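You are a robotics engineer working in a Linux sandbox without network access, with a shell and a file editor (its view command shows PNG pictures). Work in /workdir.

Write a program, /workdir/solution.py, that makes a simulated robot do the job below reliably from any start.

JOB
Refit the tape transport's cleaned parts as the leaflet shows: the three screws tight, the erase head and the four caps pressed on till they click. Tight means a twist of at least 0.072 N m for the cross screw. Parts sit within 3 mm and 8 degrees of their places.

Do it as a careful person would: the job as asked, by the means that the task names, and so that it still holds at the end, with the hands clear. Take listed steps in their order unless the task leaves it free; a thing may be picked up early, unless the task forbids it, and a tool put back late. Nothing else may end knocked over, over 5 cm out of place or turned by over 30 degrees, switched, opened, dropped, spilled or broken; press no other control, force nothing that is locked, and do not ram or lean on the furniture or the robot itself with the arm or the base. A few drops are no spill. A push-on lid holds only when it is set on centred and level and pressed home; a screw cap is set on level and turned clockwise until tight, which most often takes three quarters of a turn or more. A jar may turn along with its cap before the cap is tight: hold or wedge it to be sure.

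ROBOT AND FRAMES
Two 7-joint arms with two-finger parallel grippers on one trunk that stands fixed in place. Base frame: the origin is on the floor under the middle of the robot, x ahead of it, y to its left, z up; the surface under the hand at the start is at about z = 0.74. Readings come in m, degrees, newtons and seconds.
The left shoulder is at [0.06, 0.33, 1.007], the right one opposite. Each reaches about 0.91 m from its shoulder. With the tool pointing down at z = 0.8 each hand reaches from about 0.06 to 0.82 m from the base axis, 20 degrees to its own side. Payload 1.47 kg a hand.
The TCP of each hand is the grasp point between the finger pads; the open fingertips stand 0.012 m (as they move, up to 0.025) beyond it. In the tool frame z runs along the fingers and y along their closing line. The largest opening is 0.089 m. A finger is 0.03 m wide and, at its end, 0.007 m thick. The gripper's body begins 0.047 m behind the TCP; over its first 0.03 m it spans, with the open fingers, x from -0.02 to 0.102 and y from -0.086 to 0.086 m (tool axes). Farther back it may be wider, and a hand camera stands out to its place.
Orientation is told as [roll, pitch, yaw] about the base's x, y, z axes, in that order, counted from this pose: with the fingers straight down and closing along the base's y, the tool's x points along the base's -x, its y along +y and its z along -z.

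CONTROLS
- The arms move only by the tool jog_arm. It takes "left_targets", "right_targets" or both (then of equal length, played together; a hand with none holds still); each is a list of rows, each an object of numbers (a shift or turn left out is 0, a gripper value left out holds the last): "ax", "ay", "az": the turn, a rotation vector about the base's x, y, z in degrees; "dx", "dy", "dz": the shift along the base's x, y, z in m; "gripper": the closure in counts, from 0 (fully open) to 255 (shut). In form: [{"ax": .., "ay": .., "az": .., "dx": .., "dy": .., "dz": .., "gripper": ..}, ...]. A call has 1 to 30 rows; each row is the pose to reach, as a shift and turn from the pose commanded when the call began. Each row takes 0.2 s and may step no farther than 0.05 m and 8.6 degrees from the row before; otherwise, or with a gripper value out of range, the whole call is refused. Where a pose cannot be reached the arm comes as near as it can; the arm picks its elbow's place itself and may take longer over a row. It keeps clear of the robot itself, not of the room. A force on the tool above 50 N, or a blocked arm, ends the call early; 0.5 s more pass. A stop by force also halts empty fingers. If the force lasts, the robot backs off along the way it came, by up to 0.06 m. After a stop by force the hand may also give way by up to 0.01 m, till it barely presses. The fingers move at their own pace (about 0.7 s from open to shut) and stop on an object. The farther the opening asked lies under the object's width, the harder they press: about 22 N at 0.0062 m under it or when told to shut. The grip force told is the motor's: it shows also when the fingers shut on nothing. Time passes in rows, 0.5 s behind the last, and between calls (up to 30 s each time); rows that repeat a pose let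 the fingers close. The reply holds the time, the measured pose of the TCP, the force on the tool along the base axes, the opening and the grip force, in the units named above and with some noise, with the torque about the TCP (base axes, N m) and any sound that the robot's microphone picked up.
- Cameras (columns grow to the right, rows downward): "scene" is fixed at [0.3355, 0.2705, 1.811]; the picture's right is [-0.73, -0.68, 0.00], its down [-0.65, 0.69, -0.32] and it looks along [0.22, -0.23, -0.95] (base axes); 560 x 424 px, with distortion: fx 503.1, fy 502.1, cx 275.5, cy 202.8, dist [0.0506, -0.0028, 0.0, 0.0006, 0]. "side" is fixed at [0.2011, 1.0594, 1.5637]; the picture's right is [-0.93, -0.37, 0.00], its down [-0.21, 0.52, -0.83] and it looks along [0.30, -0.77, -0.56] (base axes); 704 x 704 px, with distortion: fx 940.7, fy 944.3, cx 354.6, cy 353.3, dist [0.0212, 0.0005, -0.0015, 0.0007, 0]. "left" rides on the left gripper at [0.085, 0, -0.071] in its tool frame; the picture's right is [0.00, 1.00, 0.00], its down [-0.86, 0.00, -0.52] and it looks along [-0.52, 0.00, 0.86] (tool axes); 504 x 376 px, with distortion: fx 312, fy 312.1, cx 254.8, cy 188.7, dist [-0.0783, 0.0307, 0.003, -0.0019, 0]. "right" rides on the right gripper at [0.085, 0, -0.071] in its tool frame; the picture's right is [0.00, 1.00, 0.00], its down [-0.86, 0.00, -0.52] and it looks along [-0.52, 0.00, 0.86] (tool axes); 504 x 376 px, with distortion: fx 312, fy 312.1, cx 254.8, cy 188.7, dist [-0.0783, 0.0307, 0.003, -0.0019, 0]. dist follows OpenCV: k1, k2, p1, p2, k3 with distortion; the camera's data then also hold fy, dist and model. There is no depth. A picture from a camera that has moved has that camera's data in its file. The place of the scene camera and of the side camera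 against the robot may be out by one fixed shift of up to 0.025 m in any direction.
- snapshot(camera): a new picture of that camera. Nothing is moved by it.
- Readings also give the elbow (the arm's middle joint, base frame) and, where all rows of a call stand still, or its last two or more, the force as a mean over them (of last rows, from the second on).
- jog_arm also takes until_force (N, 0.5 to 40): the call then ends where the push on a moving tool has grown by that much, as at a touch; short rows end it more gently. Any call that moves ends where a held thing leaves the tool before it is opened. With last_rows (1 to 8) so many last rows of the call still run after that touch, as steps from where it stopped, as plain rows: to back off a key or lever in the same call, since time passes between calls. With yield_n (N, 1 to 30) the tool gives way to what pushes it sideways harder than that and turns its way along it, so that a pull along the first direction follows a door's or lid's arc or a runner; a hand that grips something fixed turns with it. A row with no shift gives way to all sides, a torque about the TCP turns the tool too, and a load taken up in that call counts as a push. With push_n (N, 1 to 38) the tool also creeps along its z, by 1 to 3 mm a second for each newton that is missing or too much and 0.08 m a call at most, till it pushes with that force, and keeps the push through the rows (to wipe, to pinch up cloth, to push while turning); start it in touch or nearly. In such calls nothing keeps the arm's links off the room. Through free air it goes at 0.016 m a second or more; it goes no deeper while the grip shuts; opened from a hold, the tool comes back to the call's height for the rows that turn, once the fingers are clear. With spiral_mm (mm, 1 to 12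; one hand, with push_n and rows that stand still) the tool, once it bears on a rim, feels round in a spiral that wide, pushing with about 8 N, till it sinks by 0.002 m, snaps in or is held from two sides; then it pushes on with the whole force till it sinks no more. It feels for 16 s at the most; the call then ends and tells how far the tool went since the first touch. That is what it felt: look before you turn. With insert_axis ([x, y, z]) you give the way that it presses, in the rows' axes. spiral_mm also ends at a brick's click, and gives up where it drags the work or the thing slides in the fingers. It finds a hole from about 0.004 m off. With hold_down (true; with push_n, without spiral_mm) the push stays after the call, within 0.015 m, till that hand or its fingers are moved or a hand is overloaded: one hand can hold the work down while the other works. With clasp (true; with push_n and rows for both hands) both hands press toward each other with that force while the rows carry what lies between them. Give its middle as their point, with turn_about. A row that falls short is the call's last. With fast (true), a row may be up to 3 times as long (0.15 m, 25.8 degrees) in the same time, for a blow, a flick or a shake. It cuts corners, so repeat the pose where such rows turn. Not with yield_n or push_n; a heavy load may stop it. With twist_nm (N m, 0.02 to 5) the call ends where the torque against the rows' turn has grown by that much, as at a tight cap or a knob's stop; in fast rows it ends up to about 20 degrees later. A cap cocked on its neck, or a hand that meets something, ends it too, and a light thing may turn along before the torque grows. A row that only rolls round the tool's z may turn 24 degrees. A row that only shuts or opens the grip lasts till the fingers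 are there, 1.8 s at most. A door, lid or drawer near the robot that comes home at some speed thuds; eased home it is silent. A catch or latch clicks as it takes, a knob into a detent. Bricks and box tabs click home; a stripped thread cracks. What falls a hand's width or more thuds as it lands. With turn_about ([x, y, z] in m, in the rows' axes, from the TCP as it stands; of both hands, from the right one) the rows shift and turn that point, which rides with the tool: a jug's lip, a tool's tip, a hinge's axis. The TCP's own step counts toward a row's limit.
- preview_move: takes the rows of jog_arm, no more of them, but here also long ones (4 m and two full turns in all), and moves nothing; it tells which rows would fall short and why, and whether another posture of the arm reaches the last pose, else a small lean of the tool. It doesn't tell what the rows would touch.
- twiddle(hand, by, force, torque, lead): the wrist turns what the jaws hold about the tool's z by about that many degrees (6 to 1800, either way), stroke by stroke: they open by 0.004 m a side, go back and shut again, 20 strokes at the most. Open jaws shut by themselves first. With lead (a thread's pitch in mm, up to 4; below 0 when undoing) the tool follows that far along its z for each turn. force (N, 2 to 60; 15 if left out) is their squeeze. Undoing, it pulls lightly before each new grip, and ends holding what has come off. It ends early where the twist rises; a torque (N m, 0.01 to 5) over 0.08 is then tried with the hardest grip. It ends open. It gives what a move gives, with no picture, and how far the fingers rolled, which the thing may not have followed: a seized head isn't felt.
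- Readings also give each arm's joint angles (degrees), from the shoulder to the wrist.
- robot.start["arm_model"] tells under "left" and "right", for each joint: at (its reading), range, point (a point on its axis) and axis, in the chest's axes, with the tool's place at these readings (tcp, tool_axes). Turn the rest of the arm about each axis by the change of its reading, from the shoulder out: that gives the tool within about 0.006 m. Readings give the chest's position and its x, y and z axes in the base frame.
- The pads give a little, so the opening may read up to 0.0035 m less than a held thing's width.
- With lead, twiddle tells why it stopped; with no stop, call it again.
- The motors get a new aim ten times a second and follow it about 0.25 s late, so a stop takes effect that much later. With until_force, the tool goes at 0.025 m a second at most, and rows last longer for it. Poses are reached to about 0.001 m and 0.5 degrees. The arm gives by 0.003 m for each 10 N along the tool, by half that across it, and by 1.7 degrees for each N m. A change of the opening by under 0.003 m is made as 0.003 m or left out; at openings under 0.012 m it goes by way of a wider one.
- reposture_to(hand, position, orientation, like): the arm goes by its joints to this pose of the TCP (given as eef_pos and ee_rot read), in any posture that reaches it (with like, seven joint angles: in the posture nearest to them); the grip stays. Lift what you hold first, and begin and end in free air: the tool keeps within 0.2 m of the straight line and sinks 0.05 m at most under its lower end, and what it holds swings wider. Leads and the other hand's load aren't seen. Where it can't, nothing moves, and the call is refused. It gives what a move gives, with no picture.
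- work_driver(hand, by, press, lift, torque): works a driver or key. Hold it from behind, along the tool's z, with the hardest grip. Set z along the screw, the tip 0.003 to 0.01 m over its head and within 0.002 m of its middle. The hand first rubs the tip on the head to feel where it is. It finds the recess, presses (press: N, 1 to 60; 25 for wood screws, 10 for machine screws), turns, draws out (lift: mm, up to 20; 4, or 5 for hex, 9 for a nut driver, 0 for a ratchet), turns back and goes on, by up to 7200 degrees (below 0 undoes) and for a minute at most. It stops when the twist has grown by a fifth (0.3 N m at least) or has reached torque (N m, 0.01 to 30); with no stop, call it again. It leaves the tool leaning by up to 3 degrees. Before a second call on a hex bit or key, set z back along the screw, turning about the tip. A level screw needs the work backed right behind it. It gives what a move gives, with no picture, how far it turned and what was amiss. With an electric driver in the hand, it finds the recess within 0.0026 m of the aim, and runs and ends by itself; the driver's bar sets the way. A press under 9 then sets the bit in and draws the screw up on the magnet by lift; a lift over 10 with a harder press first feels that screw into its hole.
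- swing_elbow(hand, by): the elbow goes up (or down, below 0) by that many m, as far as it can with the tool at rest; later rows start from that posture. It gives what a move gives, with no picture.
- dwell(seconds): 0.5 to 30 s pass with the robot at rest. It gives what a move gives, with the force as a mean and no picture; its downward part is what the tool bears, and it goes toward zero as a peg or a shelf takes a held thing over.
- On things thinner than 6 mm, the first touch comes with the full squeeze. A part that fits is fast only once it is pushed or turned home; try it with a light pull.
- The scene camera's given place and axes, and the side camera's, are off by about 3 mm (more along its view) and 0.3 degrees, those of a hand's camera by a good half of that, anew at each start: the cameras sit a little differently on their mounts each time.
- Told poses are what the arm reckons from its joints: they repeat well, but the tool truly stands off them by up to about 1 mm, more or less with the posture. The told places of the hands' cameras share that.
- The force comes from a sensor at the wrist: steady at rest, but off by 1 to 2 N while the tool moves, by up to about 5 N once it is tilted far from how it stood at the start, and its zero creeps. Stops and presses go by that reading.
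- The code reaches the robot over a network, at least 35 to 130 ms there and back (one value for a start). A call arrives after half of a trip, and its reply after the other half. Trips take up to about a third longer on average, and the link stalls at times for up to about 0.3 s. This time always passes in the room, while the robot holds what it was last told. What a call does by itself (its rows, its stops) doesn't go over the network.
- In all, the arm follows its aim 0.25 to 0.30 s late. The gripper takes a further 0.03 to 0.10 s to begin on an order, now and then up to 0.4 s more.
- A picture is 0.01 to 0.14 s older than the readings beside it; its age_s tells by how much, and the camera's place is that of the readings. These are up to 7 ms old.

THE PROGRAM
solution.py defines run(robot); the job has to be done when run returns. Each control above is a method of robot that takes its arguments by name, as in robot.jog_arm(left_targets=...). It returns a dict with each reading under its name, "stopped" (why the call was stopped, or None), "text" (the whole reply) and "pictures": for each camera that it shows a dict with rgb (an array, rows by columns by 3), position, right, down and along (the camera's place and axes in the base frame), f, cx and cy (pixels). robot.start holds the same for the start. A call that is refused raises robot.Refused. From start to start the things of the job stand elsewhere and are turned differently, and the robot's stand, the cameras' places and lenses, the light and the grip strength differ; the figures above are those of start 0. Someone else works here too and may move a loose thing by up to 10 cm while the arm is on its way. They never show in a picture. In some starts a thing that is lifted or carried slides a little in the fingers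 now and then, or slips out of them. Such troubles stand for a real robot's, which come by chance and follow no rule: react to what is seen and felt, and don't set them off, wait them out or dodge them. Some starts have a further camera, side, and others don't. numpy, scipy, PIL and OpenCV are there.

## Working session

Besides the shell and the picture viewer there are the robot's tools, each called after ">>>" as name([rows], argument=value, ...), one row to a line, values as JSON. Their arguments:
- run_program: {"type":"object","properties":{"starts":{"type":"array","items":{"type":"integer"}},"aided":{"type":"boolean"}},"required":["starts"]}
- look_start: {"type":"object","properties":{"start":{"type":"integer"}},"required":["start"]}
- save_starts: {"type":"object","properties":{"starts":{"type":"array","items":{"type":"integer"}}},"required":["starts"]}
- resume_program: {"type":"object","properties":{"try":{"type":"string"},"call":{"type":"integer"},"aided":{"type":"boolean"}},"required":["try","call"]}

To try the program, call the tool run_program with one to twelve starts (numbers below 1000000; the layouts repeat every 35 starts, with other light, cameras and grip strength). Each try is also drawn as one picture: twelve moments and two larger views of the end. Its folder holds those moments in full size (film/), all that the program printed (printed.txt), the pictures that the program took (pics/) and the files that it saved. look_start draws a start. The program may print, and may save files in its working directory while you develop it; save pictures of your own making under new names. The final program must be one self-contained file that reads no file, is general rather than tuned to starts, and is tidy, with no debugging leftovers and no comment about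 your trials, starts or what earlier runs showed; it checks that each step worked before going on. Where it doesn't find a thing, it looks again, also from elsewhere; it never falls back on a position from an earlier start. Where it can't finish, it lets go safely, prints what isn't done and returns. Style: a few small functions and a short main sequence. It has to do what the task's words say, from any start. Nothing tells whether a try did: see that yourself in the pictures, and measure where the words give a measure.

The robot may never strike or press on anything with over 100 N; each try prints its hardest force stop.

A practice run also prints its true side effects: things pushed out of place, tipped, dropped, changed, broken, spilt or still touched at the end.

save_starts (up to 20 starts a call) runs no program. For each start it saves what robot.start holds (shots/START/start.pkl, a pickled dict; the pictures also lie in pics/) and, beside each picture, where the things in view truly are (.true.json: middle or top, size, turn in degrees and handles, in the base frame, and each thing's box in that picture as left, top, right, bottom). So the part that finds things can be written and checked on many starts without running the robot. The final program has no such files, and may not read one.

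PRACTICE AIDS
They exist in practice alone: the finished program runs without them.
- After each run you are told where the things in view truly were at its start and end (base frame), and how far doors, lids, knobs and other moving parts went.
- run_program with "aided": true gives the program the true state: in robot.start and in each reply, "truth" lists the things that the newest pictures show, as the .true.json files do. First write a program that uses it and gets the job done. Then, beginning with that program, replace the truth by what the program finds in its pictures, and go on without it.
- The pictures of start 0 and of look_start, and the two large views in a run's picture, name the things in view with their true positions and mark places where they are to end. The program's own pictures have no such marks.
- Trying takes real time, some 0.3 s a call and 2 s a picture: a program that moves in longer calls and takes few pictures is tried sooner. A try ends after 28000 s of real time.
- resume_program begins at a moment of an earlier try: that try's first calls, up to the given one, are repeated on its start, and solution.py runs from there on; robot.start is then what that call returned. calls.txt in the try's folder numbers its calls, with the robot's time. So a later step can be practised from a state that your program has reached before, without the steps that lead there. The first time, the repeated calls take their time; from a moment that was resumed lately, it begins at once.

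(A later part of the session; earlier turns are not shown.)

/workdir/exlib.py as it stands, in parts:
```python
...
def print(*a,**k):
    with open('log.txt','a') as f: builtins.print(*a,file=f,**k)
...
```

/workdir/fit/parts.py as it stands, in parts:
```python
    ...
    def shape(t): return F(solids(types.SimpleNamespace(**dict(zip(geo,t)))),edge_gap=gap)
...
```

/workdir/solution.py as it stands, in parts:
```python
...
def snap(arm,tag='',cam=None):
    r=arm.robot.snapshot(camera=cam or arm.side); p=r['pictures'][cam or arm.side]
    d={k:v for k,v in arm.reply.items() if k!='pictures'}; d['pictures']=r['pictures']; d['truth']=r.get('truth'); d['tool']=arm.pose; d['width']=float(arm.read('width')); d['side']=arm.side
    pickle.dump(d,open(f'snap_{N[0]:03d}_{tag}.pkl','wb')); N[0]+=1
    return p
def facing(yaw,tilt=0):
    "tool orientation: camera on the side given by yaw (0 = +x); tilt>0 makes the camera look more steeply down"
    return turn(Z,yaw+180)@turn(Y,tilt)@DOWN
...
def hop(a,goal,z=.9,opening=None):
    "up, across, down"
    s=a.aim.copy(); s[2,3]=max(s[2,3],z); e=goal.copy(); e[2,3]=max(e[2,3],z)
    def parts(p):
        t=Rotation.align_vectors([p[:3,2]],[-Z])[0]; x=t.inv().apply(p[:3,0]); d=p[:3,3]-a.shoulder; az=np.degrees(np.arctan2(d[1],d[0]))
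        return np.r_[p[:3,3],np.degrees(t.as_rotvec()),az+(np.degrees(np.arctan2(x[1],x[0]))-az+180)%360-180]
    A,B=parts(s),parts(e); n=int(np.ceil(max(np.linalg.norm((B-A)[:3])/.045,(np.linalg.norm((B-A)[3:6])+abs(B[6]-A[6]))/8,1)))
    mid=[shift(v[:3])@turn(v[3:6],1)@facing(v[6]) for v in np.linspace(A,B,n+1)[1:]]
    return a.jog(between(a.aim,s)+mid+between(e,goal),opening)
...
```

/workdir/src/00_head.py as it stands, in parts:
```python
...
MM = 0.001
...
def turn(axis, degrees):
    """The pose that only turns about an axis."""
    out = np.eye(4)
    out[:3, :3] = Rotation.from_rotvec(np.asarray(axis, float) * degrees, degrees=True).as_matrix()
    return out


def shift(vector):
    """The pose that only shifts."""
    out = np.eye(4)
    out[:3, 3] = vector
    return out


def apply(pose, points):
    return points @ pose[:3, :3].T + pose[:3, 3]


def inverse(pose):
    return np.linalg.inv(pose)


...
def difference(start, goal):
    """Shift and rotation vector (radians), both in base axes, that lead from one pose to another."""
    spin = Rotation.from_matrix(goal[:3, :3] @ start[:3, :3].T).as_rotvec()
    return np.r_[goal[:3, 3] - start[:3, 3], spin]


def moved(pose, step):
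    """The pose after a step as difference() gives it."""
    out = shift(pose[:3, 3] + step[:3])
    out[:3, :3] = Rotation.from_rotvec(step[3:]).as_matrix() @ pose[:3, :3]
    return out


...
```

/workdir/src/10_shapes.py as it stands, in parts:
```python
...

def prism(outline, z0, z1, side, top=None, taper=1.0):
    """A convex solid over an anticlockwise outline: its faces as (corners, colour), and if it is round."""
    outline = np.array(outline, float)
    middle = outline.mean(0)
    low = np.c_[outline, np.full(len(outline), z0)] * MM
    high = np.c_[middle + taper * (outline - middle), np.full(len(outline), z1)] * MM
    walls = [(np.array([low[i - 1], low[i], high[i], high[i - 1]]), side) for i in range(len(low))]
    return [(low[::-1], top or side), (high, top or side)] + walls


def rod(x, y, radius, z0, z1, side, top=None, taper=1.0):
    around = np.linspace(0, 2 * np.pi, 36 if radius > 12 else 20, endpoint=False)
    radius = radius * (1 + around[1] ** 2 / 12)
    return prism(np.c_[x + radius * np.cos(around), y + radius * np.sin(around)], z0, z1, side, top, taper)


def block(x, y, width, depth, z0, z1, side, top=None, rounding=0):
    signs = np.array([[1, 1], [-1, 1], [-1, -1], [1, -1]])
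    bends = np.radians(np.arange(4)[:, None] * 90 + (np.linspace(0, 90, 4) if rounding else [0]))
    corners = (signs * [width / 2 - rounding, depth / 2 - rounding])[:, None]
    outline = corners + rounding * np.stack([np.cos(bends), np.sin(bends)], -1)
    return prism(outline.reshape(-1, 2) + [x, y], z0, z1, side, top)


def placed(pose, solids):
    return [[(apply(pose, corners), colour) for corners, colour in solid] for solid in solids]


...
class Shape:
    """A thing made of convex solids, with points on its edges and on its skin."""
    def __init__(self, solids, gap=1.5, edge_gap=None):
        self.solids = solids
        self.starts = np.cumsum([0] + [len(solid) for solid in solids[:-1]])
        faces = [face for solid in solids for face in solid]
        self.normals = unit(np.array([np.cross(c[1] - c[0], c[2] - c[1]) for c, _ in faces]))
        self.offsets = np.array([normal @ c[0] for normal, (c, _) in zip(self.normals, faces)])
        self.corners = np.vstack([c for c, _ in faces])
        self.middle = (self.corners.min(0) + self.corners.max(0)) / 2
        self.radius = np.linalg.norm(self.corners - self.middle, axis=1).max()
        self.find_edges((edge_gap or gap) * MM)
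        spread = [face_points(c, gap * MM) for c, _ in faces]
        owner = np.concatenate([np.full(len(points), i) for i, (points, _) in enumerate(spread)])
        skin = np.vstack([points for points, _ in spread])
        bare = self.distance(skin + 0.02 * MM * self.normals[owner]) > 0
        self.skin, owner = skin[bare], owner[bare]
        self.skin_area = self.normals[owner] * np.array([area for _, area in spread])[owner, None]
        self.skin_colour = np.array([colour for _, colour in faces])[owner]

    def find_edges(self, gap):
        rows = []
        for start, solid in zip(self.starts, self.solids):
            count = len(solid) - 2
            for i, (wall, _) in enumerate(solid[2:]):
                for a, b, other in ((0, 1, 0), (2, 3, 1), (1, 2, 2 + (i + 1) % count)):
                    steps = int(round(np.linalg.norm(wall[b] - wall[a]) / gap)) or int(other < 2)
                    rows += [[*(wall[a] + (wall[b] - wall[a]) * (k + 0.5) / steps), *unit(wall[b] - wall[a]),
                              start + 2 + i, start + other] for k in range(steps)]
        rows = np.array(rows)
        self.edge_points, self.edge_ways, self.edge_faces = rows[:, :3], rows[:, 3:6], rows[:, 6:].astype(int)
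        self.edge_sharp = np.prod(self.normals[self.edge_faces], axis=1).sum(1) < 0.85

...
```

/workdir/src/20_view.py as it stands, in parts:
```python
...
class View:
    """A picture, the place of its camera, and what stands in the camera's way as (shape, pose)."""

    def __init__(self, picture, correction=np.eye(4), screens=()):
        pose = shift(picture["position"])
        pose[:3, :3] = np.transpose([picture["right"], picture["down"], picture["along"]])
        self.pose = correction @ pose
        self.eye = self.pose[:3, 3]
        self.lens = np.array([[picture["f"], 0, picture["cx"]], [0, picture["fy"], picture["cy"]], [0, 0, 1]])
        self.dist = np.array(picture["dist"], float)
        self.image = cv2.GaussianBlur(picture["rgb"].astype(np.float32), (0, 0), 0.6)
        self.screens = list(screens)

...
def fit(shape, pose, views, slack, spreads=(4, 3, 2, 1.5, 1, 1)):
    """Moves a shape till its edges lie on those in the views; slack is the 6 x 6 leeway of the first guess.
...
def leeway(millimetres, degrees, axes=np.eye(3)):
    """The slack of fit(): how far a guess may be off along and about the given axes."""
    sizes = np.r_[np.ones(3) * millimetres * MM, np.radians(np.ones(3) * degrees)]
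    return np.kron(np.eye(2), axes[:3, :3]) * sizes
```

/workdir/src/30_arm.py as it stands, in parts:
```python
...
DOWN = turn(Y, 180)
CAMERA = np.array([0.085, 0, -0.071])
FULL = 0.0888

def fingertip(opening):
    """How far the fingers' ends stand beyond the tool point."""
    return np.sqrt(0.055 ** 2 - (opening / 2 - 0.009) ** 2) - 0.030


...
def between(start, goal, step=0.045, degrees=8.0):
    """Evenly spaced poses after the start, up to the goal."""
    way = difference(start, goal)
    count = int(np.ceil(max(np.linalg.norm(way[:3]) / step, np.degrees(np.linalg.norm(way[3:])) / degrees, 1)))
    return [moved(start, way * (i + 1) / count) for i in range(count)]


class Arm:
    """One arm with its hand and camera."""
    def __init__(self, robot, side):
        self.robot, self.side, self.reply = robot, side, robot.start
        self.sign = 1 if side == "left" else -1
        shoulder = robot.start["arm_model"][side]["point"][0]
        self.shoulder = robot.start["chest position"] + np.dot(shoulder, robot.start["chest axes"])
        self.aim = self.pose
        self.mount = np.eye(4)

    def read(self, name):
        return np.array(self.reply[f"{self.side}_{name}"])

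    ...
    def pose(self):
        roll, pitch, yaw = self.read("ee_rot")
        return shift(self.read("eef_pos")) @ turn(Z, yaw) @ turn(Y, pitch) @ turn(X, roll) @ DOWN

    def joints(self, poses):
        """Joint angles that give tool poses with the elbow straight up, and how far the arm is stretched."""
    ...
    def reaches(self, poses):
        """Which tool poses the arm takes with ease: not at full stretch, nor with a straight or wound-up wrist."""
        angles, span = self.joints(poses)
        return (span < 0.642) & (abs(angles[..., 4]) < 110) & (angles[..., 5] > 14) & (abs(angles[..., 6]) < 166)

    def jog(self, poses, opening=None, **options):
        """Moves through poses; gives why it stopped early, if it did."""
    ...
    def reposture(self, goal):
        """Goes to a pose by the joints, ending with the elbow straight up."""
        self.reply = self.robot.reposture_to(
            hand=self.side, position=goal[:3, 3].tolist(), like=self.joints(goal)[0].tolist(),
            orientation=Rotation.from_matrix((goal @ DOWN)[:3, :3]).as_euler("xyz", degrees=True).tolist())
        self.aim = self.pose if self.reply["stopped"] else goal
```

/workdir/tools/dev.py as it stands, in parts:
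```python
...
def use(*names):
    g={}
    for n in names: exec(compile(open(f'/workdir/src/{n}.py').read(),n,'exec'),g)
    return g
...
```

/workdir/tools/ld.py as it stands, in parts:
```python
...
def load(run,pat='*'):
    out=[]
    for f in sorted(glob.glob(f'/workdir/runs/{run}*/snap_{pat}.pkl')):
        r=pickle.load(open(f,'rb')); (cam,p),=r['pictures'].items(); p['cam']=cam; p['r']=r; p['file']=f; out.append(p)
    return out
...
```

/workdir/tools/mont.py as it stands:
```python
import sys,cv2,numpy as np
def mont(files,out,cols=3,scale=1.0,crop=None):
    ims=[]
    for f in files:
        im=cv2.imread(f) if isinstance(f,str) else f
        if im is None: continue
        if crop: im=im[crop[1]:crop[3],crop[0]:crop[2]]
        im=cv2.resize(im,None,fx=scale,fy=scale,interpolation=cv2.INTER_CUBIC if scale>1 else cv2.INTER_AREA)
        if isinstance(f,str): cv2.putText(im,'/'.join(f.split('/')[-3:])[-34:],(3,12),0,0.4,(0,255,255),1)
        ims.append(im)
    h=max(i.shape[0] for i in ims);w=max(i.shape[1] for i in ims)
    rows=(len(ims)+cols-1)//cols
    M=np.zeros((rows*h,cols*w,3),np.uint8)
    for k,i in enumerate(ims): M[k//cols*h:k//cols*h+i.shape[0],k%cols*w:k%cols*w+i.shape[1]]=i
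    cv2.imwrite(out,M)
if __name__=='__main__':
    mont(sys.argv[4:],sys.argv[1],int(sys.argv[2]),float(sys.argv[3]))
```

View /workdir/v/a.png

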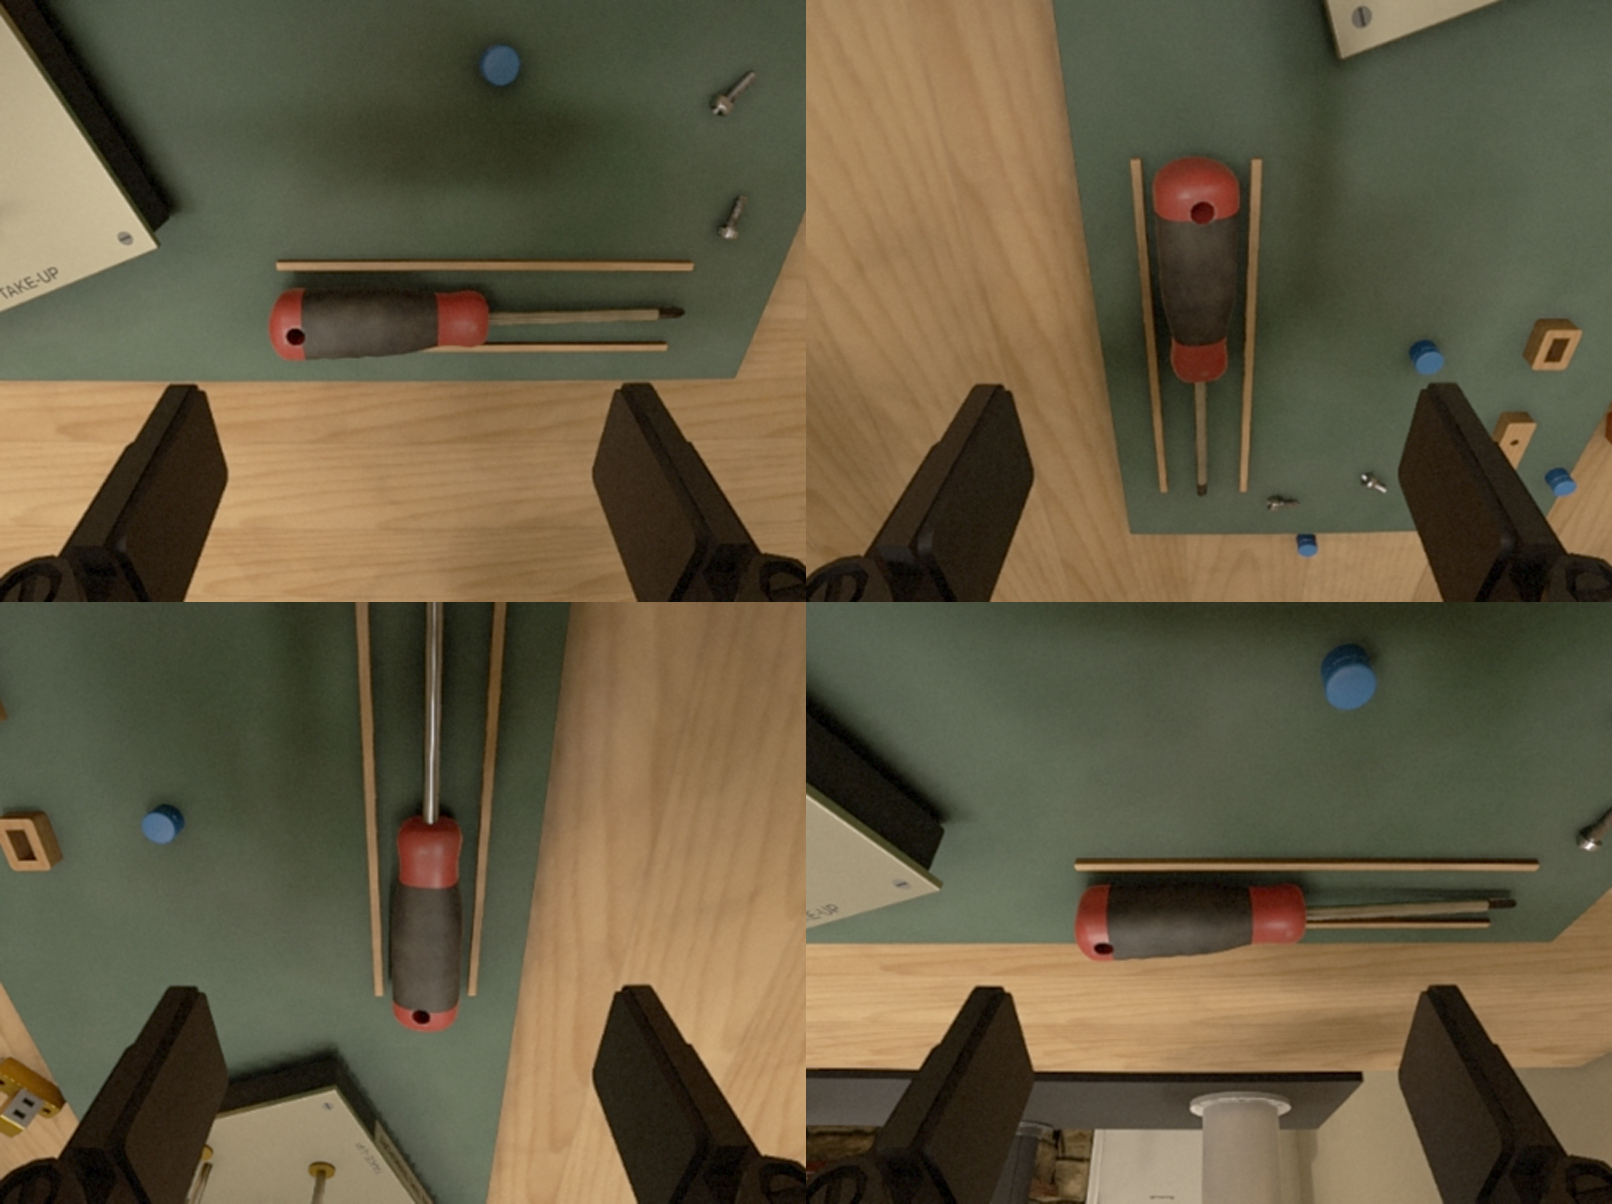

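```bash
cd /workdir && cat fit/parts.py; cat tools/bundle.py; cat fit/ch2.py | head -50; cat runs/008_start0/calls.txt | head -8; python - <<'E'
import pickle
s=pickle.load(open('/workdir/shots/0/start.pkl','rb')); print(s.keys()); print(s['text'][:1500]); print({k:v for k,v in s['pictures']['left'].items() if k!='rgb'})
E
```

```text
import sys; sys.path.insert(0,'/workdir/tools')
from bundle import *
import pickle,time,types,functools
g=use('00_head','10_shapes','20_view'); globals().update({k:g[k] for k in 'rod block prism shift turn X Y Z View apply inverse moved MM'.split()})
F=fastshape(g); c=(0,0,0)
def small(v): return moved(np.eye(4),np.r_[np.array(v[:3])*MM,np.radians(v[3:])])
def shows(s,pts,border=3):
    uv=s.project(pts); u,v=uv.T
    return (u>3)&(u<500)&(v>3)&(v<372)&~((v>236)&(((u<150)&(u>100-(v-240)*1.0))|((u>364)&(u<412+(v-240)*1.0))))
MOUNT=dict(right=(-.27,.67,.30,.05,-.07,.11),left=(-1.89,-1.94,-1.06,.17,.05,.14))
def job(P,geo,solids,pose0,freepose=('x','y','z','yaw'),fixed=(),spreads=(4,3,2,1.5,1,1,.8),gap=1.03,size=330,pv=.5):
    V=[View(p) for p in P]; C0=[v.pose@small(MOUNT[q['cam']]) for v,q in zip(V,P)]
    for v in V: v.shows=types.MethodType(shows,v)
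    p=dict(x=0,y=0,z=0,yaw=0,rx=0,ry=0); p.update(pose0); p.update(geo)
    for i in range(len(V)):
        for k in range(3): p['v%d_%d'%(i,k)]=0
    @functools.lru_cache(4)
    def shape(t): return F(solids(types.SimpleNamespace(**dict(zip(geo,t)))),edge_gap=gap)
    def build(p):
        sh=shape(tuple(p[k] for k in geo)); po=shift(np.array([p['x'],p['y'],p['z']])*MM)@turn(Z,p['yaw'])@turn(Y,p['ry'])@turn(X,p['rx'])
        return [(i,sh,po,shift(np.array([p['v%d_%d'%(i,k)] for k in range(3)])*MM)@C0[i]) for i in range(len(V))]
    prior={k:pv for k in p if k.startswith('v') and '_' in k}; prior.update(yaw=10)
    p,sd=bundle(g,build,p,list(freepose),V,spreads[:3],prior,False)
    free=list(freepose)+[k for k in geo if k not in fixed]+[k for k in prior if k!='yaw']
    p,sd=bundle(g,build,p,free,V,spreads[2:],prior); show(p,sd,[k for k in free if k not in prior or k=='yaw'])
    it=build(p); return [overlay(g,V[i],[(it[i][1],it[i][2])],size=size) for i in range(len(V))]
if __name__=='__main__':
    L=lambda t:load('007_start0','*_'+t); R=lambda t:load('008_start0','*_'+t); I=[]
    I+=job(L('drum'),dict(R=29,h=12,r=5.3,hx=18,hr=2.7,by=17,bw=16,bd=12),lambda p:[rod(0,0,p.R,0,p.h,c),rod(0,0,p.r,p.h-1,p.h+.05,c)]+[s for k in(-1,1) for s in(rod(k*p.hx,0,p.hr,p.h-1,p.h+.05,c),block(0,k*p.by,p.bw,p.bd,p.h-1,p.h+.3,c))],dict(x=596,y=424,z=740,yaw=125))[:2]
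    I+=job(L('idler'),dict(R=16,h=11,R2=12,h2=12,r=3.3),lambda p:[rod(0,0,p.R,0,p.h,c),rod(0,0,p.R2,1,p.h2,c),rod(0,0,p.r,5,p.h2+.05,c)],dict(x=605,y=317,z=748),('x','y','z'))[:2]
    I+=job(L('pinch'),dict(R=10.5,h=19,R2=5.5,h2=20,r=3.3),lambda p:[rod(0,0,p.R,0,p.h,c),rod(0,0,p.R2,1,p.h2,c),rod(0,0,p.r,5,p.h2+.05,c)],dict(x=555,y=257,z=748),('x','y','z'))[:2]
    I+=job(L('guide'),dict(R=8,h=22,R2=6.7,f=2,r=3.3),lambda p:[rod(0,0,p.R,0,p.f,c),rod(0,0,p.R2,1,p.h-1,c),rod(0,0,p.R,p.h-p.f,p.h,c),rod(0,0,p.r,5,p.h+.05,c)],dict(x=490,y=273,z=748),('x','y','z'))[:2]
    I+=job(L('washer'),dict(R=11,h=9,h0=7,r=3.5,w=30,d=8),lambda p:[rod(0,0,p.R,p.h0,p.h,c),rod(0,0,p.r,p.h0+.5,p.h+.05,c),block(0,0,p.w,p.d,0,p.h0,c)],dict(x=613,y=190,z=748),('x','y','z'))[:3]
    reel=lambda p:[rod(0,0,p.R,0,p.h,c),rod(0,0,p.R2,1,p.h2,c),rod(0,0,p.r,5,p.h2+.05,c)]
    I+=job(L('supply'),dict(R=27,h=8,R2=9,h2=22,r=3.3),reel,dict(x=703,y=130,z=748),('x','y','z'))[:1]
    I+=job(L('takeup'),dict(R=27,h=8,R2=9,h2=22,r=3.3),reel,dict(x=735,y=245,z=748),('x','y','z'))[:2]
    I+=job(R('cap'),dict(R=7,h=11),lambda p:[rod(0,0,p.R,0,p.h,c)],dict(x=645,y=-337,z=748),('x','y','z'))[:3]
    I+=job(R('audio'),dict(w=46,d=16,h=12,tx=-2.5,tw=16,td=15,th=32,hx=17,hx2=16,hr=2.7),lambda p:[block(0,0,p.w,p.d,0,p.h,c,rounding=3),block(p.tx,0,p.tw,p.td,1,p.th,c),rod(-p.hx,0,p.hr,1,p.h+.05,c),rod(p.hx2,0,p.hr,1,p.h+.05,c)],dict(x=784,y=-156,z=740,yaw=-55))[:5]
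    I+=job(R('stand'),dict(w=24,d=18,h=10,iw=14.5,id=8.5),lambda p:[block(0,0,p.w,p.d,0,p.h,c),block(0,0,p.iw,p.id,1,p.h+.05,c)],dict(x=708.6,y=-330,z=748,yaw=90))[:1]
    I+=job(R('rack'),dict(w=100,d=16,h=9,hx=35,hr=2.3),lambda p:[block(0,0,p.w,p.d,0,p.h,c)]+[rod(k*p.hx,0,p.hr,1,p.h+.05,c) for k in(-1,0,1)],dict(x=708.9,y=-429.6,z=748,yaw=90))[:3]
    I+=job(R('erase'),dict(w=18,d=14,h=32,ph=10,pw=14,pd=8),lambda p:[block(0,0,p.pw,p.pd,0,2,c),block(0,0,p.pw,p.pd,2,p.ph+1,c),block(0,0,p.w,p.d,p.ph,p.h,c)],dict(x=778,y=-372,z=749,yaw=-70,ry=90),('x','y','z','yaw','ry'),spreads=(8,5,3,2,1.5,1,1,.8))
    sc=lambda p:[rod(0,0,p.r,0,p.l+1,c),rod(0,0,p.R,p.l,p.h,c)]
    I+=job(R('screw'),dict(r=2,l=12,R=3.8,h=16.3),sc,dict(x=641,y=-440,z=750,yaw=142,ry=82),('x','y','z','yaw','ry'),spreads=(6,4,3,2,1.5,1,1,.8),gap=.7)
    mont(I,'/workdir/v/a.png',6)
from dev import *
def bundle(g,build,params,free,obs,spreads=(3,2,1.5,1,1),prior=None,verbose=True):
    """build(params)->list of (view_index, shape, pose, campose_or_None); obs: views. params dict of floats; free: names."""
    apply,unit=g['apply'],g['unit']; p0=dict(params); params=dict(params)
    for sp in spreads:
        items=build(params); M=[]
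        def setcam(v,c):
            if c is not None: v.pose=c; v.eye=c[:3,3]
        for vi,sh,po,c in items:
            v=obs[vi]; setcam(v,c); idx,n,gap,st=g['match_edges'](v,sh,po,sp); M.append((idx,n,gap,st,v.project(apply(po,sh.edge_points[idx])),len(sh.edge_points)))
        J=[]
        for k in free:
            for h in (1e-3,-1e-3):
                q=dict(params); q[k]+=h; col=[]; ok=True
                for (vi,sh,po,c),(idx,n,gap,st,uv,cnt) in zip(build(q),M):
                    if len(sh.edge_points)!=cnt: ok=False;break
                    v=obs[vi]; setcam(v,c); col.append(((v.project(apply(po,sh.edge_points[idx]))-uv)*n).sum(1)/h)
                if ok: break
            J.append(np.concatenate(col))
        J=np.array(J).T; gap=np.concatenate([m[2] for m in M]); st=np.concatenate([m[3] for m in M]); d=np.zeros(len(free))
        lam=np.array([1/(prior or {}).get(k,3.)**2 for k in free])
        for _ in range(5):
            w=st**2/(1+((gap-J@d)/(.5*sp))**2)/sp**2
            H=(J.T*w)@J+np.diag(lam); d=np.linalg.solve(H,(J.T*w)@gap+lam*np.array([p0[k]-params[k] for k in free]))
        for k,x in zip(free,d): params[k]+=x
        r=gap-J@d
    if verbose: print('n',len(r),'mad',round(float(np.median(np.abs(r[st>.5]))),3),'quality',round(float(np.mean(st*np.exp(-.5*(r/.7)**2))),3))
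    sd=np.sqrt(np.diag(np.linalg.inv(H)))
    for vi,sh,po,c in build(params): setcam(obs[vi],c)
    return params,dict(zip(free,sd))
def show(params,sd,keys=None): print('  '.join(f'{k}={params[k]:.2f}'+(f'(±{sd[k]:.1f})' if sd[k]>.25 else '') for k in (keys or sd)))
def fastshape(g):
    S=g['Shape']; cache={}
    class F(S):
        def __init__(s,solids,gap=1.5,edge_gap=None):
            s.solids=solids; s.starts=np.cumsum([0]+[len(x) for x in solids[:-1]]); faces=[f for x in solids for f in x]
            C=np.array([c[:3] for c,_ in faces]); s.normals=g['unit'](np.cross(C[:,1]-C[:,0],C[:,2]-C[:,1])); s.offsets=(s.normals*C[:,0]).sum(1)
            s.corners=np.vstack([c for c,_ in faces]); s.middle=(s.corners.min(0)+s.corners.max(0))/2; s.find_edges((edge_gap or gap)*.001)
    return F
exec(open('/workdir/fit/ch.py').read().split("if __name__")[0])
p=pickle.load(open('/workdir/fit/ch.pkl','rb')); p['z']=778; p['dy']=42.6
free=[k for k in p if k not in ('W','D','z')]
p,sd=bundle(g,build,p,free,V,(2.5,2,1.5,1,1,.8,.8),prior); show(p,sd,[k for k in sd if not k.startswith('v')])
print(np.array([[p['v%d_%d'%(i,k)] for k in range(6)] for i in range(len(V))]).round(2))
pickle.dump(p,open('/workdir/fit/ch2.pkl','wb'))
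it=build(p); mont([overlay(g,V[i],[(it[i][1],it[i][2])],2,(0,0,504,376)) for i in (6,7,9,12)],'/workdir/v/a.png',2)
1 1.8 s jog_arm
2 6.0 s reposture_to
3 7.1 s jog_arm
4 10.7 s reposture_to
5 12.1 s jog_arm
6 14.4 s reposture_to
7 16.4 s jog_arm
8 16.4 s snapshot
dict_keys(['stopped', 'text', 't', 'left_eef_pos', 'left_ee_rot', 'left_contact_force', 'left_wrist_torque', 'left_width', 'left_finger_force', 'left_joint angles', 'left_elbow', 'right_eef_pos', 'right_ee_rot', 'right_contact_force', 'right_wrist_torque', 'right_width', 'right_finger_force', 'right_joint angles', 'right_elbow', 'chest position', 'chest axes', 'pictures', 'arm_model'])
t: 0.0
left_eef_pos: [0.4526, 0.0957, 1.0173]
left_ee_rot: [0.0, 0.0, 0.0]
left_contact_force: [0.0, 0.0, 0.0]
left_wrist_torque: [0.0, 0.0, 0.0]
left_width: 0.0888
left_finger_force: 0.1
left_joint angles: [27.5, -3.9, 3.2, 113.0, 0.2, 70.9, -149.4]
left_elbow: [0.0871, 0.3129, 1.3029]
right_eef_pos: [0.5615, -0.2838, 1.0108]
right_ee_rot: [0.0, 0.0, 0.0]
right_contact_force: [0.0, 0.0, 0.0]
right_wrist_torque: [0.0, 0.0, 0.0]
right_width: 0.0888
right_finger_force: 0.1
right_joint angles: [113.5, -37.6, -87.4, 101.3, -38.0, 82.6, -147.5]
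right_elbow: [0.1791, -0.471, 1.241]
chest position: [0.0, 0.0, 1.0069]
chest axes: [[1.0, 0.0004, 0.0], [-0.0004, 1.0, 0.0], [0.0, 0.0, 1.0]]
{'position': array([0.3666, 0.0953, 1.088 ]), 'right': array([7.0e-04, 1.0e+00, 1.5e-03]), 'down': array([ 0.8556, -0.0013,  0.5177]), 'along': array([ 0.5177,  0.001 , -0.8556]), 'f': 312.0, 'cx': 254.8, 'cy': 188.7, 'fy': 312.1, 'dist': array([-0.0783,  0.0307,  0.003 , -0.0019,  0.    ]), 'model': 'radial', 'age_s': 0.024}
```

```bash
cd /workdir && python - <<'E'
import re
s=open('src/10_shapes.py').read()
s=s.replace('''def prism(outline, z0, z1, side, top=None, taper=1.0):''','''def prism(outline, z0, z1, side=0, top=None, taper=1.0):''')
s=s.replace('def rod(x, y, radius, z0, z1, side, top','def rod(x, y, radius, z0, z1, side=0, top').replace('def block(x, y, width, depth, z0, z1, side, top','def block(x, y, width, depth, z0, z1, side=0, top')
a=s.index('        spread = [face_points'); b=s.index('    def find_edges')
s=s[:a]+'\n'+s[b:]
open('src/10_shapes.py','w').write(s)
s=open('src/20_view.py').read()
a=s.index('    def __init__(self, picture, correction'); b=s.index('        self.eye =')
s=s[:a]+'''    def __init__(self, picture, pose, screens=()):
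        self.pose = pose
'''+s[b:]
open('src/20_view.py','w').write(s)
E
cp src/10_shapes.py /tmp/10_shapes_new.py
cat > src/15_models.py <<'E'


def hole(x, y, radius, z):
    """The mouth of a hole in a level face."""
    return rod(x, y, radius, z - 0.05, z + 0.05)


def post(x, y, height, collar):
    return [rod(x, y, collar, -0.1, 0.55), rod(x, y, 2.95, 0, height), rod(x, y, 2.95, height, height + 1.5, taper=0.5)]


def fingers(opening):
    finger = [block(0, 19.8, 29.3, 38, 0, 1.94, rounding=3.6), block(0, 20, 31.8, 40, 1.94, 6.9, rounding=3.9),
              block(0, 23.6, 15.6, 24, 5.9, 13.9)]
    root = shift([0, opening / 2, fingertip(opening)]) @ turn(X, -90)
    return Shape(placed(root, finger) + placed(turn(Z, 180) @ root, finger))


POSTS = {"supply": (-58, -47, 32.7, 8.23), "idler": (0, -47, 20.8, 8.23), "take-up": (58, -47, 32.7, 8.23),
         "guide 1": (-72, 12, 25.2, 6.23), "guide 2": (28, 6, 25.2, 6.23), "guide 3": (100, 62, 25.2, 6.23),
         "pinch": (99, 12, 28.6, 8.23)}
CHASSIS = Shape([block(0, 0, 238.8, 168.9, -3, 0), *(s for p in POSTS.values() for s in post(*p)), rod(84.6, 16, 2.9, 0, 25),
                 rod(-20, 42, 28.9, 0, 16), rod(-20, 42, 4.9, 15, 32.3), hole(-38, 42, 2.44, 16), hole(-2, 42, 2.44, 16),
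                 block(48, 58, 48, 18, 0, 6), rod(31, 58, 2.5, 5, 13), hole(64, 58, 2.42, 6),
                 block(-95, 56, 24, 18, 0, 10), block(-95, 56, 14.5, 8.5, 9.95, 10.05),
                 *(hole(i * 110.1, j * 76.6, 2.8, 0) for i in (-1, 1) for j in (-1, 1))], edge_gap=2)
DRUM = Shape([rod(0, 0, 29, 0, 12), hole(0, 0, 5.4, 12), hole(-18, 0, 2.9, 12), hole(18, 0, 2.9, 12),
              block(0, 17, 16.3, 12.3, 11, 12.3), block(0, -17, 16.3, 12.3, 11, 12.3)])
AUDIO = Shape([block(0, 0, 46, 16, 0, 12, rounding=3), block(-3, 0, 17, 15, 1, 32), hole(-17, 0, 2.75, 12), hole(16, 0, 2.75, 12)], 1)
ERASE = Shape([block(0, 0, 14, 8, 1, 11), block(0, 0, 17.6, 13.6, 10, 32, rounding=1.5)], 1)
GUIDE = Shape([rod(0, 0, 8, 0, 2.1), rod(0, 0, 6.8, 1, 21), rod(0, 0, 8, 19.9, 22), hole(0, 0, 3.26, 22), hole(0, 0, 3.26, 0)], 1)
WASHER = Shape([rod(0, 0, 11, 0, 2), hole(0, 0, 3.55, 2)], 1)
REEL = Shape([rod(0, 0, 27, 0, 8.4), rod(0, 0, 9.55, 1, 22), hole(0, 0, 3.25, 22)])
IDLER = Shape([rod(0, 0, 16, 1, 11), rod(0, 0, 12, 0, 12), hole(0, 0, 3.22, 12)])
PINCH = Shape([rod(0, 0, 10.45, 1, 19), rod(0, 0, 5.3, 0, 20), hole(0, 0, 3.2, 20)], 1)
CAP = Shape([rod(0, 0, 6.85, 0, 11), hole(0, 0, 3, 0)], 1)
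SCREW = Shape([rod(0, 0, 2.1, 0, 17), rod(0, 0, 4.2, 16, 19.3)], 0.7)
RACK = Shape([block(0, 0, 100, 16, 0, 9), *(hole(x, 0, 2.35, 9) for x in (-35, 0, 35))])
STAND = Shape([block(0, 0, 24, 18, 0, 10), block(0, 0, 14.8, 8.8, 9.95, 10.05)], 1)
E
python - <<'E'
s=open('/workdir/src/30_arm.py').read()
i=s.index('def fingertip'); j=s.index('def dot')
ft=s[i:j]; s=s[:i]+s[j:]
s=s.replace("CAMERA = np.array([0.085, 0, -0.071])","CAMERA = shift([0.085, 0, -0.071]) @ turn(Y, -31.1) @ turn(Z, 90)")
s=s.replace("self.mount = np.eye(4)","self.mount = CAMERA")
s+='''
    def look(self, *screens):
        """A view through the hand's camera, once the arm is at rest."""
        picture = self.robot.snapshot(camera=self.side)["pictures"][self.side]
        return View(picture, self.pose @ self.mount, [(fingers(float(self.read("width"))), self.pose), *screens])
'''
open('/workdir/src/30_arm.py','w').write(s)
m=open('/workdir/src/15_models.py').read()
m=m.replace('def fingers(',ft+'def fingers(')
open('/workdir/src/15_models.py','w').write(m)
E
cat > /tmp/t1.py <<'E'
import sys,time; sys.path.insert(0,'/workdir/tools')
from dev import *
t=time.time(); g=use('00_head','10_shapes','15_models','20_view','30_arm'); globals().update(g); print(time.time()-t); print(CAMERA)
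for run,pat in (('007_start0','*'),('008_start0','*')):
    P=[p for p in load(run,pat) if p['r']['width']>.088]
    for sub in (P[:1],P[3:4],P[:6],P[6:12],P[12:18],P[::4]):
        t=time.time(); V=[View(p,np.eye(4)) for p in sub]; sh=fingers(np.mean([p['r']['width'] for p in sub]))
        po,q=fit(sh,inverse(CAMERA),V,leeway(2,.2),(6,4,3,2,1.5,1,1))
        d=difference(np.eye(4),inverse(CAMERA)@inverse(po)); print(run,len(sub),(d[:3]*1e3).round(2),np.degrees(d[3:]).round(2),round(q,2),round(time.time()-t,2), 'tcp err',((inverse(po)@inverse(CAMERA))@[0,0,.02,1]*1e3)[:3].round(2))
E
python /tmp/t1.py
```

```text
0.1762995719909668
[[ 0.     -0.8563 -0.5165  0.085 ]
 [ 1.      0.      0.      0.    ]
 [ 0.     -0.5165  0.8563 -0.071 ]
 [ 0.      0.      0.      1.    ]]
007_start0 1 [-2.01 -2.21 -0.78] [0.05 0.06 0.08] 0.53 0.03 tcp err [ 2.38 -1.91 20.55]
007_start0 1 [-1.91 -2.18 -0.82] [0.05 0.04 0.11] 0.49 0.03 tcp err [ 2.38 -1.88 20.5 ]
007_start0 6 [-2.01 -2.04 -0.86] [0.15 0.09 0.12] 0.51 0.11 tcp err [ 2.42 -1.87 20.53]
007_start0 6 [-1.99 -2.03 -0.86] [0.16 0.08 0.12] 0.5 0.11 tcp err [ 2.44 -1.87 20.55]
007_start0 6 [-2.02 -2.05 -0.85] [0.14 0.07 0.09] 0.51 0.1 tcp err [ 2.42 -1.9  20.54]
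007_start0 17 [-0.36  0.73  0.37] [ 0.14 -0.05  0.08] 0.32 0.29 tcp err [-0.6  -0.51 20.14]
008_start0 1 [-0.48  0.58  0.48] [0.04 0.04 0.11] 0.39 0.03 tcp err [-0.69 -0.45 20.16]
008_start0 1 [-0.47  0.56  0.48] [ 0.03 -0.03  0.03] 0.42 0.03 tcp err [-0.67 -0.54 20.17]
008_start0 6 [-0.47  0.67  0.5 ] [0.1  0.01 0.09] 0.41 0.1 tcp err [-0.67 -0.49 20.23]
008_start0 6 [-0.46  0.67  0.47] [0.1  0.01 0.09] 0.43 0.11 tcp err [-0.65 -0.47 20.21]
008_start0 6 [-0.5   0.64  0.49] [0.09 0.03 0.09] 0.43 0.11 tcp err [-0.66 -0.48 20.22]
008_start0 9 [-0.46  0.78  0.39] [0.16 0.01 0.1 ] 0.43 0.15 tcp err [-0.61 -0.48 20.17]
```

```bash
cd /workdir && cat > exlib.py <<'E'


import pickle,time,builtins
np.set_printoptions(suppress=True,linewidth=200,precision=4)
def print(*a,**k):
    with open('log.txt','a') as f: builtins.print(*a,file=f,**k)
N=[0]
def snap(arm,tag='',*screens):
    r=arm.robot.snapshot(camera=arm.side); p=r['pictures'][arm.side]
    d={k:v for k,v in arm.reply.items() if k!='pictures'}; d['pictures']=r['pictures']; d['truth']=r.get('truth'); d['tool']=arm.pose; d['width']=float(arm.read('width')); d['side']=arm.side; d['mount']=arm.mount
    pickle.dump(d,open(f'snap_{N[0]:03d}_{tag}.pkl','wb')); N[0]+=1
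    return View(p,arm.pose@arm.mount,[(fingers(d['width']),arm.pose),*screens])
def facing(yaw,tilt=0):
    "tool orientation: camera on the side given by yaw (0 = +x); tilt>0 makes the camera look more steeply down"
    return turn(Z,yaw+180)@turn(Y,tilt)@DOWN
def lookpose(pt,yaw,dist,tilt=0):
    return shift(pt)@facing(yaw,tilt)@shift(-CAMERA[:3,3]-dist*CAMERA[:3,2])
def show(a,tag='',goal=None):
    d=difference(a.aim if goal is None else goal,a.pose)
    print(tag,a.side[0],a.reply['t'],'err',(d[:3]*1e3).round(1),'pos',(a.read('eef_pos')*1e3).round(1),'F',a.read('contact_force'),'T',a.read('wrist_torque'),'w',round(a.read('width')*1e3,1),a.read('finger_force'),a.reply['stopped'] or '',heard(a))
def heard(a): return ' | '.join(l for l in a.reply['text'].split('\n') if not l.startswith(('left_','right_','t:','chest')))[:400]
def pp(p): return (p[:3,3]*1e3).round(1).tolist()+Rotation.from_matrix(p[:3,:3]).as_euler('xyz',degrees=True).round(1).tolist()
def hop(a,goal,z=.9,opening=None):
    "up, across, down"
    if not a.reaches(goal): print('NO REACH',pp(goal),a.joints(goal))
    s=a.aim.copy(); s[2,3]=max(s[2,3],z); e=goal.copy(); e[2,3]=max(e[2,3],z)
    def parts(p):
        t=Rotation.align_vectors([p[:3,2]],[-Z])[0]; x=t.inv().apply(p[:3,0]); d=p[:3,3]-a.shoulder; az=np.degrees(np.arctan2(d[1],d[0]))
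        return np.r_[p[:3,3],np.degrees(t.as_rotvec()),az+(np.degrees(np.arctan2(x[1],x[0]))-az+180)%360-180]
    A,B=parts(s),parts(e); n=int(np.ceil(max(np.linalg.norm((B-A)[:3])/.045,(np.linalg.norm((B-A)[3:6])+abs(B[6]-A[6]))/8,1)))
    mid=[shift(v[:3])@turn(v[3:6],1)@facing(v[6]) for v in np.linspace(A,B,n+1)[1:]]
    r=a.jog(between(a.aim,s)+mid+between(e,goal,.03)+[goal]*2,opening)
    if r: show(a,'HOP STOP '+r)
    return r
MOUNT=dict(left=(-2.0,-2.04,-.86,.15,.08,.12),right=(-.47,.66,.48,.1,.01,.09))
def arms(robot):
    if 'arm_model' not in robot.start: robot.start['arm_model']={s:dict(point=[[.06,.33*k,0]]) for s,k in(('left',1),('right',-1))}
    out=Arm(robot,'left'),Arm(robot,'right')
    for a in out:
        v=MOUNT[a.side]; a.mount=CAMERA@moved(np.eye(4),np.r_[np.array(v[:3])*MM,np.radians(v[3:])])
    return out
def ready(robot):
    L,R=arms(robot)
    for a in (L,R):
        a.go(shift([.45,.33*a.sign,1.03])@DOWN); a.reposture(shift([.58,.33*a.sign,1.0])@facing(0))
    return L,R
def park(a):
    hop(a,shift([.58,.36*a.sign,.98])@facing(0),.93); a.reposture(shift([.37,.38*a.sign,1.05])@facing(0))
def unpark(a): a.reposture(shift([.58,.36*a.sign,.98])@facing(0))
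def up(p,mm): return shift([0,0,mm*MM])@p
def at(x,y,z,yaw=0): return shift(np.array([x,y,z])*MM)@turn(Z,yaw)
def go(a,goal,opening=None,step=.02,hold=2,**k): return a.jog(between(a.aim,goal,step)+[goal]*hold,opening,**k)
def touch(a,goal,force=3,step=.002,**k): return a.jog(between(a.aim,goal,step),until_force=force,**k)
def rest(a,tag='',s=.5):
    a.reply=a.robot.dwell(seconds=s); show(a,tag)
def grip(a,w): a.jog([a.aim]*3,w)
FLAT=[1,1,.3]
def locate(a,shape,guess,yaws,dist=.14,slack=((3,3,.3),(.5,.5,4)),tag='loc'):
    V=[]
    for y,t in yaws:
        hop(a,lookpose(apply(guess,shape.middle),y,dist,t),.86); V.append(snap(a,tag))
    p,q=fit(shape,guess,V,leeway(np.array(slack[0]),np.array(slack[1]))); print(tag,pp(p),round(q,2)); return p
def inhand(a,shape,rel,view):
    p,q=fit(shape,a.pose@rel,[view],leeway(np.array([1.5,.15,.6]),np.array([.3,1.5,.5]),a.pose),(3,2,1.5,1,1,.8))
    new=inverse(a.pose)@p; d=difference(rel,new); print(' inhand',(d[:3]*1e3).round(2),np.degrees(d[3:]).round(1),round(q,2)); return new
def chassis(a,ch,views):
    p,q=fit(CHASSIS,ch,views,leeway(np.array([2,2,.2]),np.array([.05,.05,1])),(4,3,2,1.5,1,1,.8)); print(' chassis',pp(p),round(q,2)); return p
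CH=at(617.4,-58.6,779.7,-69.33)
E
cat > ex3.py <<'E'
def probe(a,x,y,z,tag):
    hop(a,at(x,y,z+25+6)@facing(0),.88,0); rest(a,tag+' before'); touch(a,up(a.aim,-10),2,.001); rest(a,tag)
    print(' tip z',a.pose[2,3]*1e3-fingertip(float(a.read('width')))*1e3)
    go(a,up(a.aim,10))
def carry(a,shape,pose,rel,w,local,clear,tag,ch):
    hop(a,up(pose@inverse(rel),35),.86,min(w+.02,FULL)); go(a,pose@inverse(rel)); show(a,tag+' down'); grip(a,0); show(a,'grip')
    go(a,up(a.aim,40)); rel=inhand(a,shape,rel,snap(a,tag+'held'))
    hop(a,up(ch@local@inverse(rel),clear),.91); rest(a,'hover')
    v=snap(a,tag+'hover'); rel=inhand(a,shape,rel,v); v.screens.append((shape,a.pose@rel)); ch=chassis(a,ch,[v])
    goal=ch@local@inverse(rel); go(a,up(goal,clear-2)); show(a,'aligned')
    touch(a,up(goal,-3),5); rest(a,'placed'); print(' off goal',(difference(goal,a.pose)[:3]*1e3).round(1))
    snap(a,tag+'placed'); go(a,up(a.aim,.8)); grip(a,min(w+.012,FULL)); go(a,up(a.aim,50)); v=snap(a,tag+'after')
    p,q=fit(shape,ch@local,[v],leeway(1,2)); print(' result',pp(inverse(ch@local)@p),round(q,2))
def run(robot):
    L,R=ready(robot); park(R)
    probe(L,560,370,748,'mat'); probe(L,520,460,740,'table'); probe(L,*apply(CH,np.array([-.1,-.02,0]))*1e3,'plate')
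    hop(L,up(L.aim,60),opening=FULL)
    V=[]
    for y in (0,90,-90): hop(L,lookpose(CH[:3,3],y,.22),.9); V.append(snap(L,'chassis')); chassis(L,CH,V[-1:])
    ch=chassis(L,CH,V)
    drum=locate(L,DRUM,at(596,424,740,125),[(0,0),(90,0)],.17)
    rel=inverse(at(0,0,2+fingertip(.058)*1e3)@facing(-90))
    carry(L,DRUM,drum,rel,.058,at(-20,42,16),22,'drum',ch)
    park(L); unpark(R)
    hop(R,lookpose(CH[:3,3],0,.22),.9); chassis(R,CH,[snap(R,'chassis',(DRUM,ch@at(-20,42,16)))])
    for g in (lookpose((.87,-.01,.95),-60,.25,55),lookpose((.9,.0,.96),-100,.2,-30),lookpose((.9,.0,.96),-130,.2,-40),lookpose((.9,.0,.96),-160,.22,-45)):
        print(pp(g),R.reaches(g))
E
cat > mk.sh <<'E'
cat src/00_head.py src/10_shapes.py src/15_models.py src/20_view.py src/30_arm.py exlib.py $1 > solution.py
E
sh mk.sh ex3.py; python - <<'E'
import pickle
exec(open('/workdir/solution.py').read()); print=builtins.print
class R: start=pickle.load(open('/workdir/shots/0/start.pkl','rb'))
L,Rr=arms(R); print(L.shoulder,Rr.shoulder)
rel=inverse(at(0,0,2+fingertip(.058)*1e3)@facing(-90))
for p in (at(596,424,740,125),CH@at(-20,42,16)): print(L.joints(p@inverse(rel)),L.reaches(p@inverse(rel)))
for a in (L,Rr):
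  for yaw in (0,180):
    for t in (-20,-10,0,10,20):
        rel=inverse(at(-3,0,20)@facing(yaw,t)@shift([0,0,-.025]))
        print(a.side,yaw,t,[bool(a.reaches(p@inverse(rel))) for p in (at(784,-156,740,-55),CH@at(48,58,6))])
for h in ((-38,42),(-2,42),(64,58)):
    p=apply(CH,np.array([*h,0])*MM); print(p,[np.linalg.norm((p-a.shoulder)[:2]) for a in (L,Rr)])
E
```

```text
[0.0599 0.33   1.0069] [ 0.0601 -0.33    1.0069]
(array([ -9.9421,  30.9146,  -0.    , 110.8915,   0.    ,  38.1939,  25.0579]), np.float64(0.46831648092532163)) True
(array([  31.0512,   54.1614,   -0.    ,   60.1127,   -0.    ,   65.726 , -128.2788]), np.float64(0.6152332149193747)) True
left 0 -20 [False, False]
left 0 -10 [False, False]
left 0 0 [False, False]
left 0 10 [False, True]
left 0 20 [False, True]
left 180 -20 [False, True]
left 180 -10 [False, True]
left 180 0 [False, False]
left 180 10 [False, False]
left 180 20 [False, False]
right 0 -20 [False, True]
right 0 -10 [False, True]
right 0 0 [False, True]
right 0 10 [False, True]
right 0 20 [True, True]
right 180 -20 [True, True]
right 180 -10 [False, True]
right 180 0 [False, True]
right 180 10 [False, True]
right 180 20 [False, True]
[ 0.6433 -0.0082  0.7797] [np.float64(0.6743756697564192), np.float64(0.6660266725497143)]
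[ 0.656  -0.0419  0.7797] [np.float64(0.7026321528545799), np.float64(0.6618407120065787)]
[ 0.6943 -0.098   0.7797] [np.float64(0.7652847234993149), np.float64(0.6752219895209753)]
```

```bash
cd /workdir && python - <<'E'
import pickle
exec(open('/workdir/solution.py').read()); print=builtins.print
class R: start=pickle.load(open('/workdir/shots/0/start.pkl','rb'))
L,Rr=arms(R)
for yaw in (150,160,170,180):
    for t in (-20,-30,-40):
        g=lookpose((.91,.03,.93),yaw,.22,t); print(yaw,t,pp(g),Rr.reaches(g),Rr.joints(g)[0].round())
E
```

```text
150 -20 [851.9, 63.5, 1030.5, 180.0, 20.0, 150.0] False [  31.   62.    0.   23.  -17.   85. -119.]
150 -30 [837.7, 71.7, 1017.3, 180.0, 30.0, 150.0] False [  34.   64.    0.   23.  -27.   80. -114.]
150 -40 [825.7, 78.7, 1001.5, 180.0, 40.0, 150.0] False [  37.   67.    0.   23.  -38.   76. -108.]
160 -20 [847.0, 52.9, 1030.5, 180.0, 20.0, 160.0] False [  30.   62.    0.   23.  -15.   82. -130.]
160 -30 [831.5, 58.6, 1017.3, 180.0, 30.0, 160.0] False [  33.   64.    0.   23.  -24.   75. -125.]
160 -40 [818.5, 63.3, 1001.5, 180.0, 40.0, 160.0] False [  35.   67.    0.   23.  -34.   69. -118.]
170 -20 [844.0, 41.6, 1030.5, 180.0, 20.0, 170.0] False [  29.   62.    0.   23.  -13.   80. -141.]
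170 -30 [827.8, 44.5, 1017.3, 180.0, 30.0, 170.0] False [  31.   64.    0.   23.  -20.   71. -136.]
170 -40 [814.1, 46.9, 1001.5, 180.0, 40.0, 170.0] False [  33.   67.    0.   23.  -30.   62. -130.]
180 -20 [842.9, 30.0, 1030.5, 180.0, 20.0, 180.0] False [  27.   62.    0.   23.   -9.   78. -152.]
180 -30 [826.5, 30.0, 1017.3, 180.0, 30.0, 180.0] False [  29.   64.    0.   23.  -15.   67. -149.]
180 -40 [812.6, 30.0, 1001.5, 180.0, 40.0, 180.0] False [  30.   63.    0.   30.  -23.   53. -142.]
```

```bash
cd /workdir && python - <<'E'
s=open('ex3.py').read()
i=s.index("    for g in (lookpose((.87")
s=s[:i]+'''    for g in (lookpose((.91,.03,.93),175,.30,-45),lookpose((.91,.03,.95),175,.27,-55)):
        if R.reaches(g): hop(R,g,1.0); snap(R,'leaf')
    au=locate(R,AUDIO,at(784,-156,740,-55),[(0,25),(-140,-15)],.16)
    rel=inverse(at(-3,0,20)@facing(0,20)@shift([0,0,-.025]))
    carry(R,AUDIO,au,rel,.015,at(48,58,6),14,'audio',ch)
    park(R)
'''
open('ex3.py','w').write(s)
E
sh mk.sh ex3.py; python - <<'E'
import pickle
exec(open('/workdir/solution.py').read()); print=builtins.print
class R: start=pickle.load(open('/workdir/shots/0/start.pkl','rb'))
L,Rr=arms(R)
for g in (lookpose((.91,.03,.93),175,.30,-45),lookpose((.91,.03,.95),175,.27,-55)): print(pp(g),Rr.reaches(g),Rr.joints(g)[0].round())
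E
```

```text
[729.8, 45.8, 1012.0, 180.0, 45.0, 175.0] True [  35.   38.    0.   72.  -43.   41. -114.]
[748.2, 44.2, 997.3, 180.0, 55.0, 175.0] True [ 34.  39.   0.  75. -63.  35. -97.]
```

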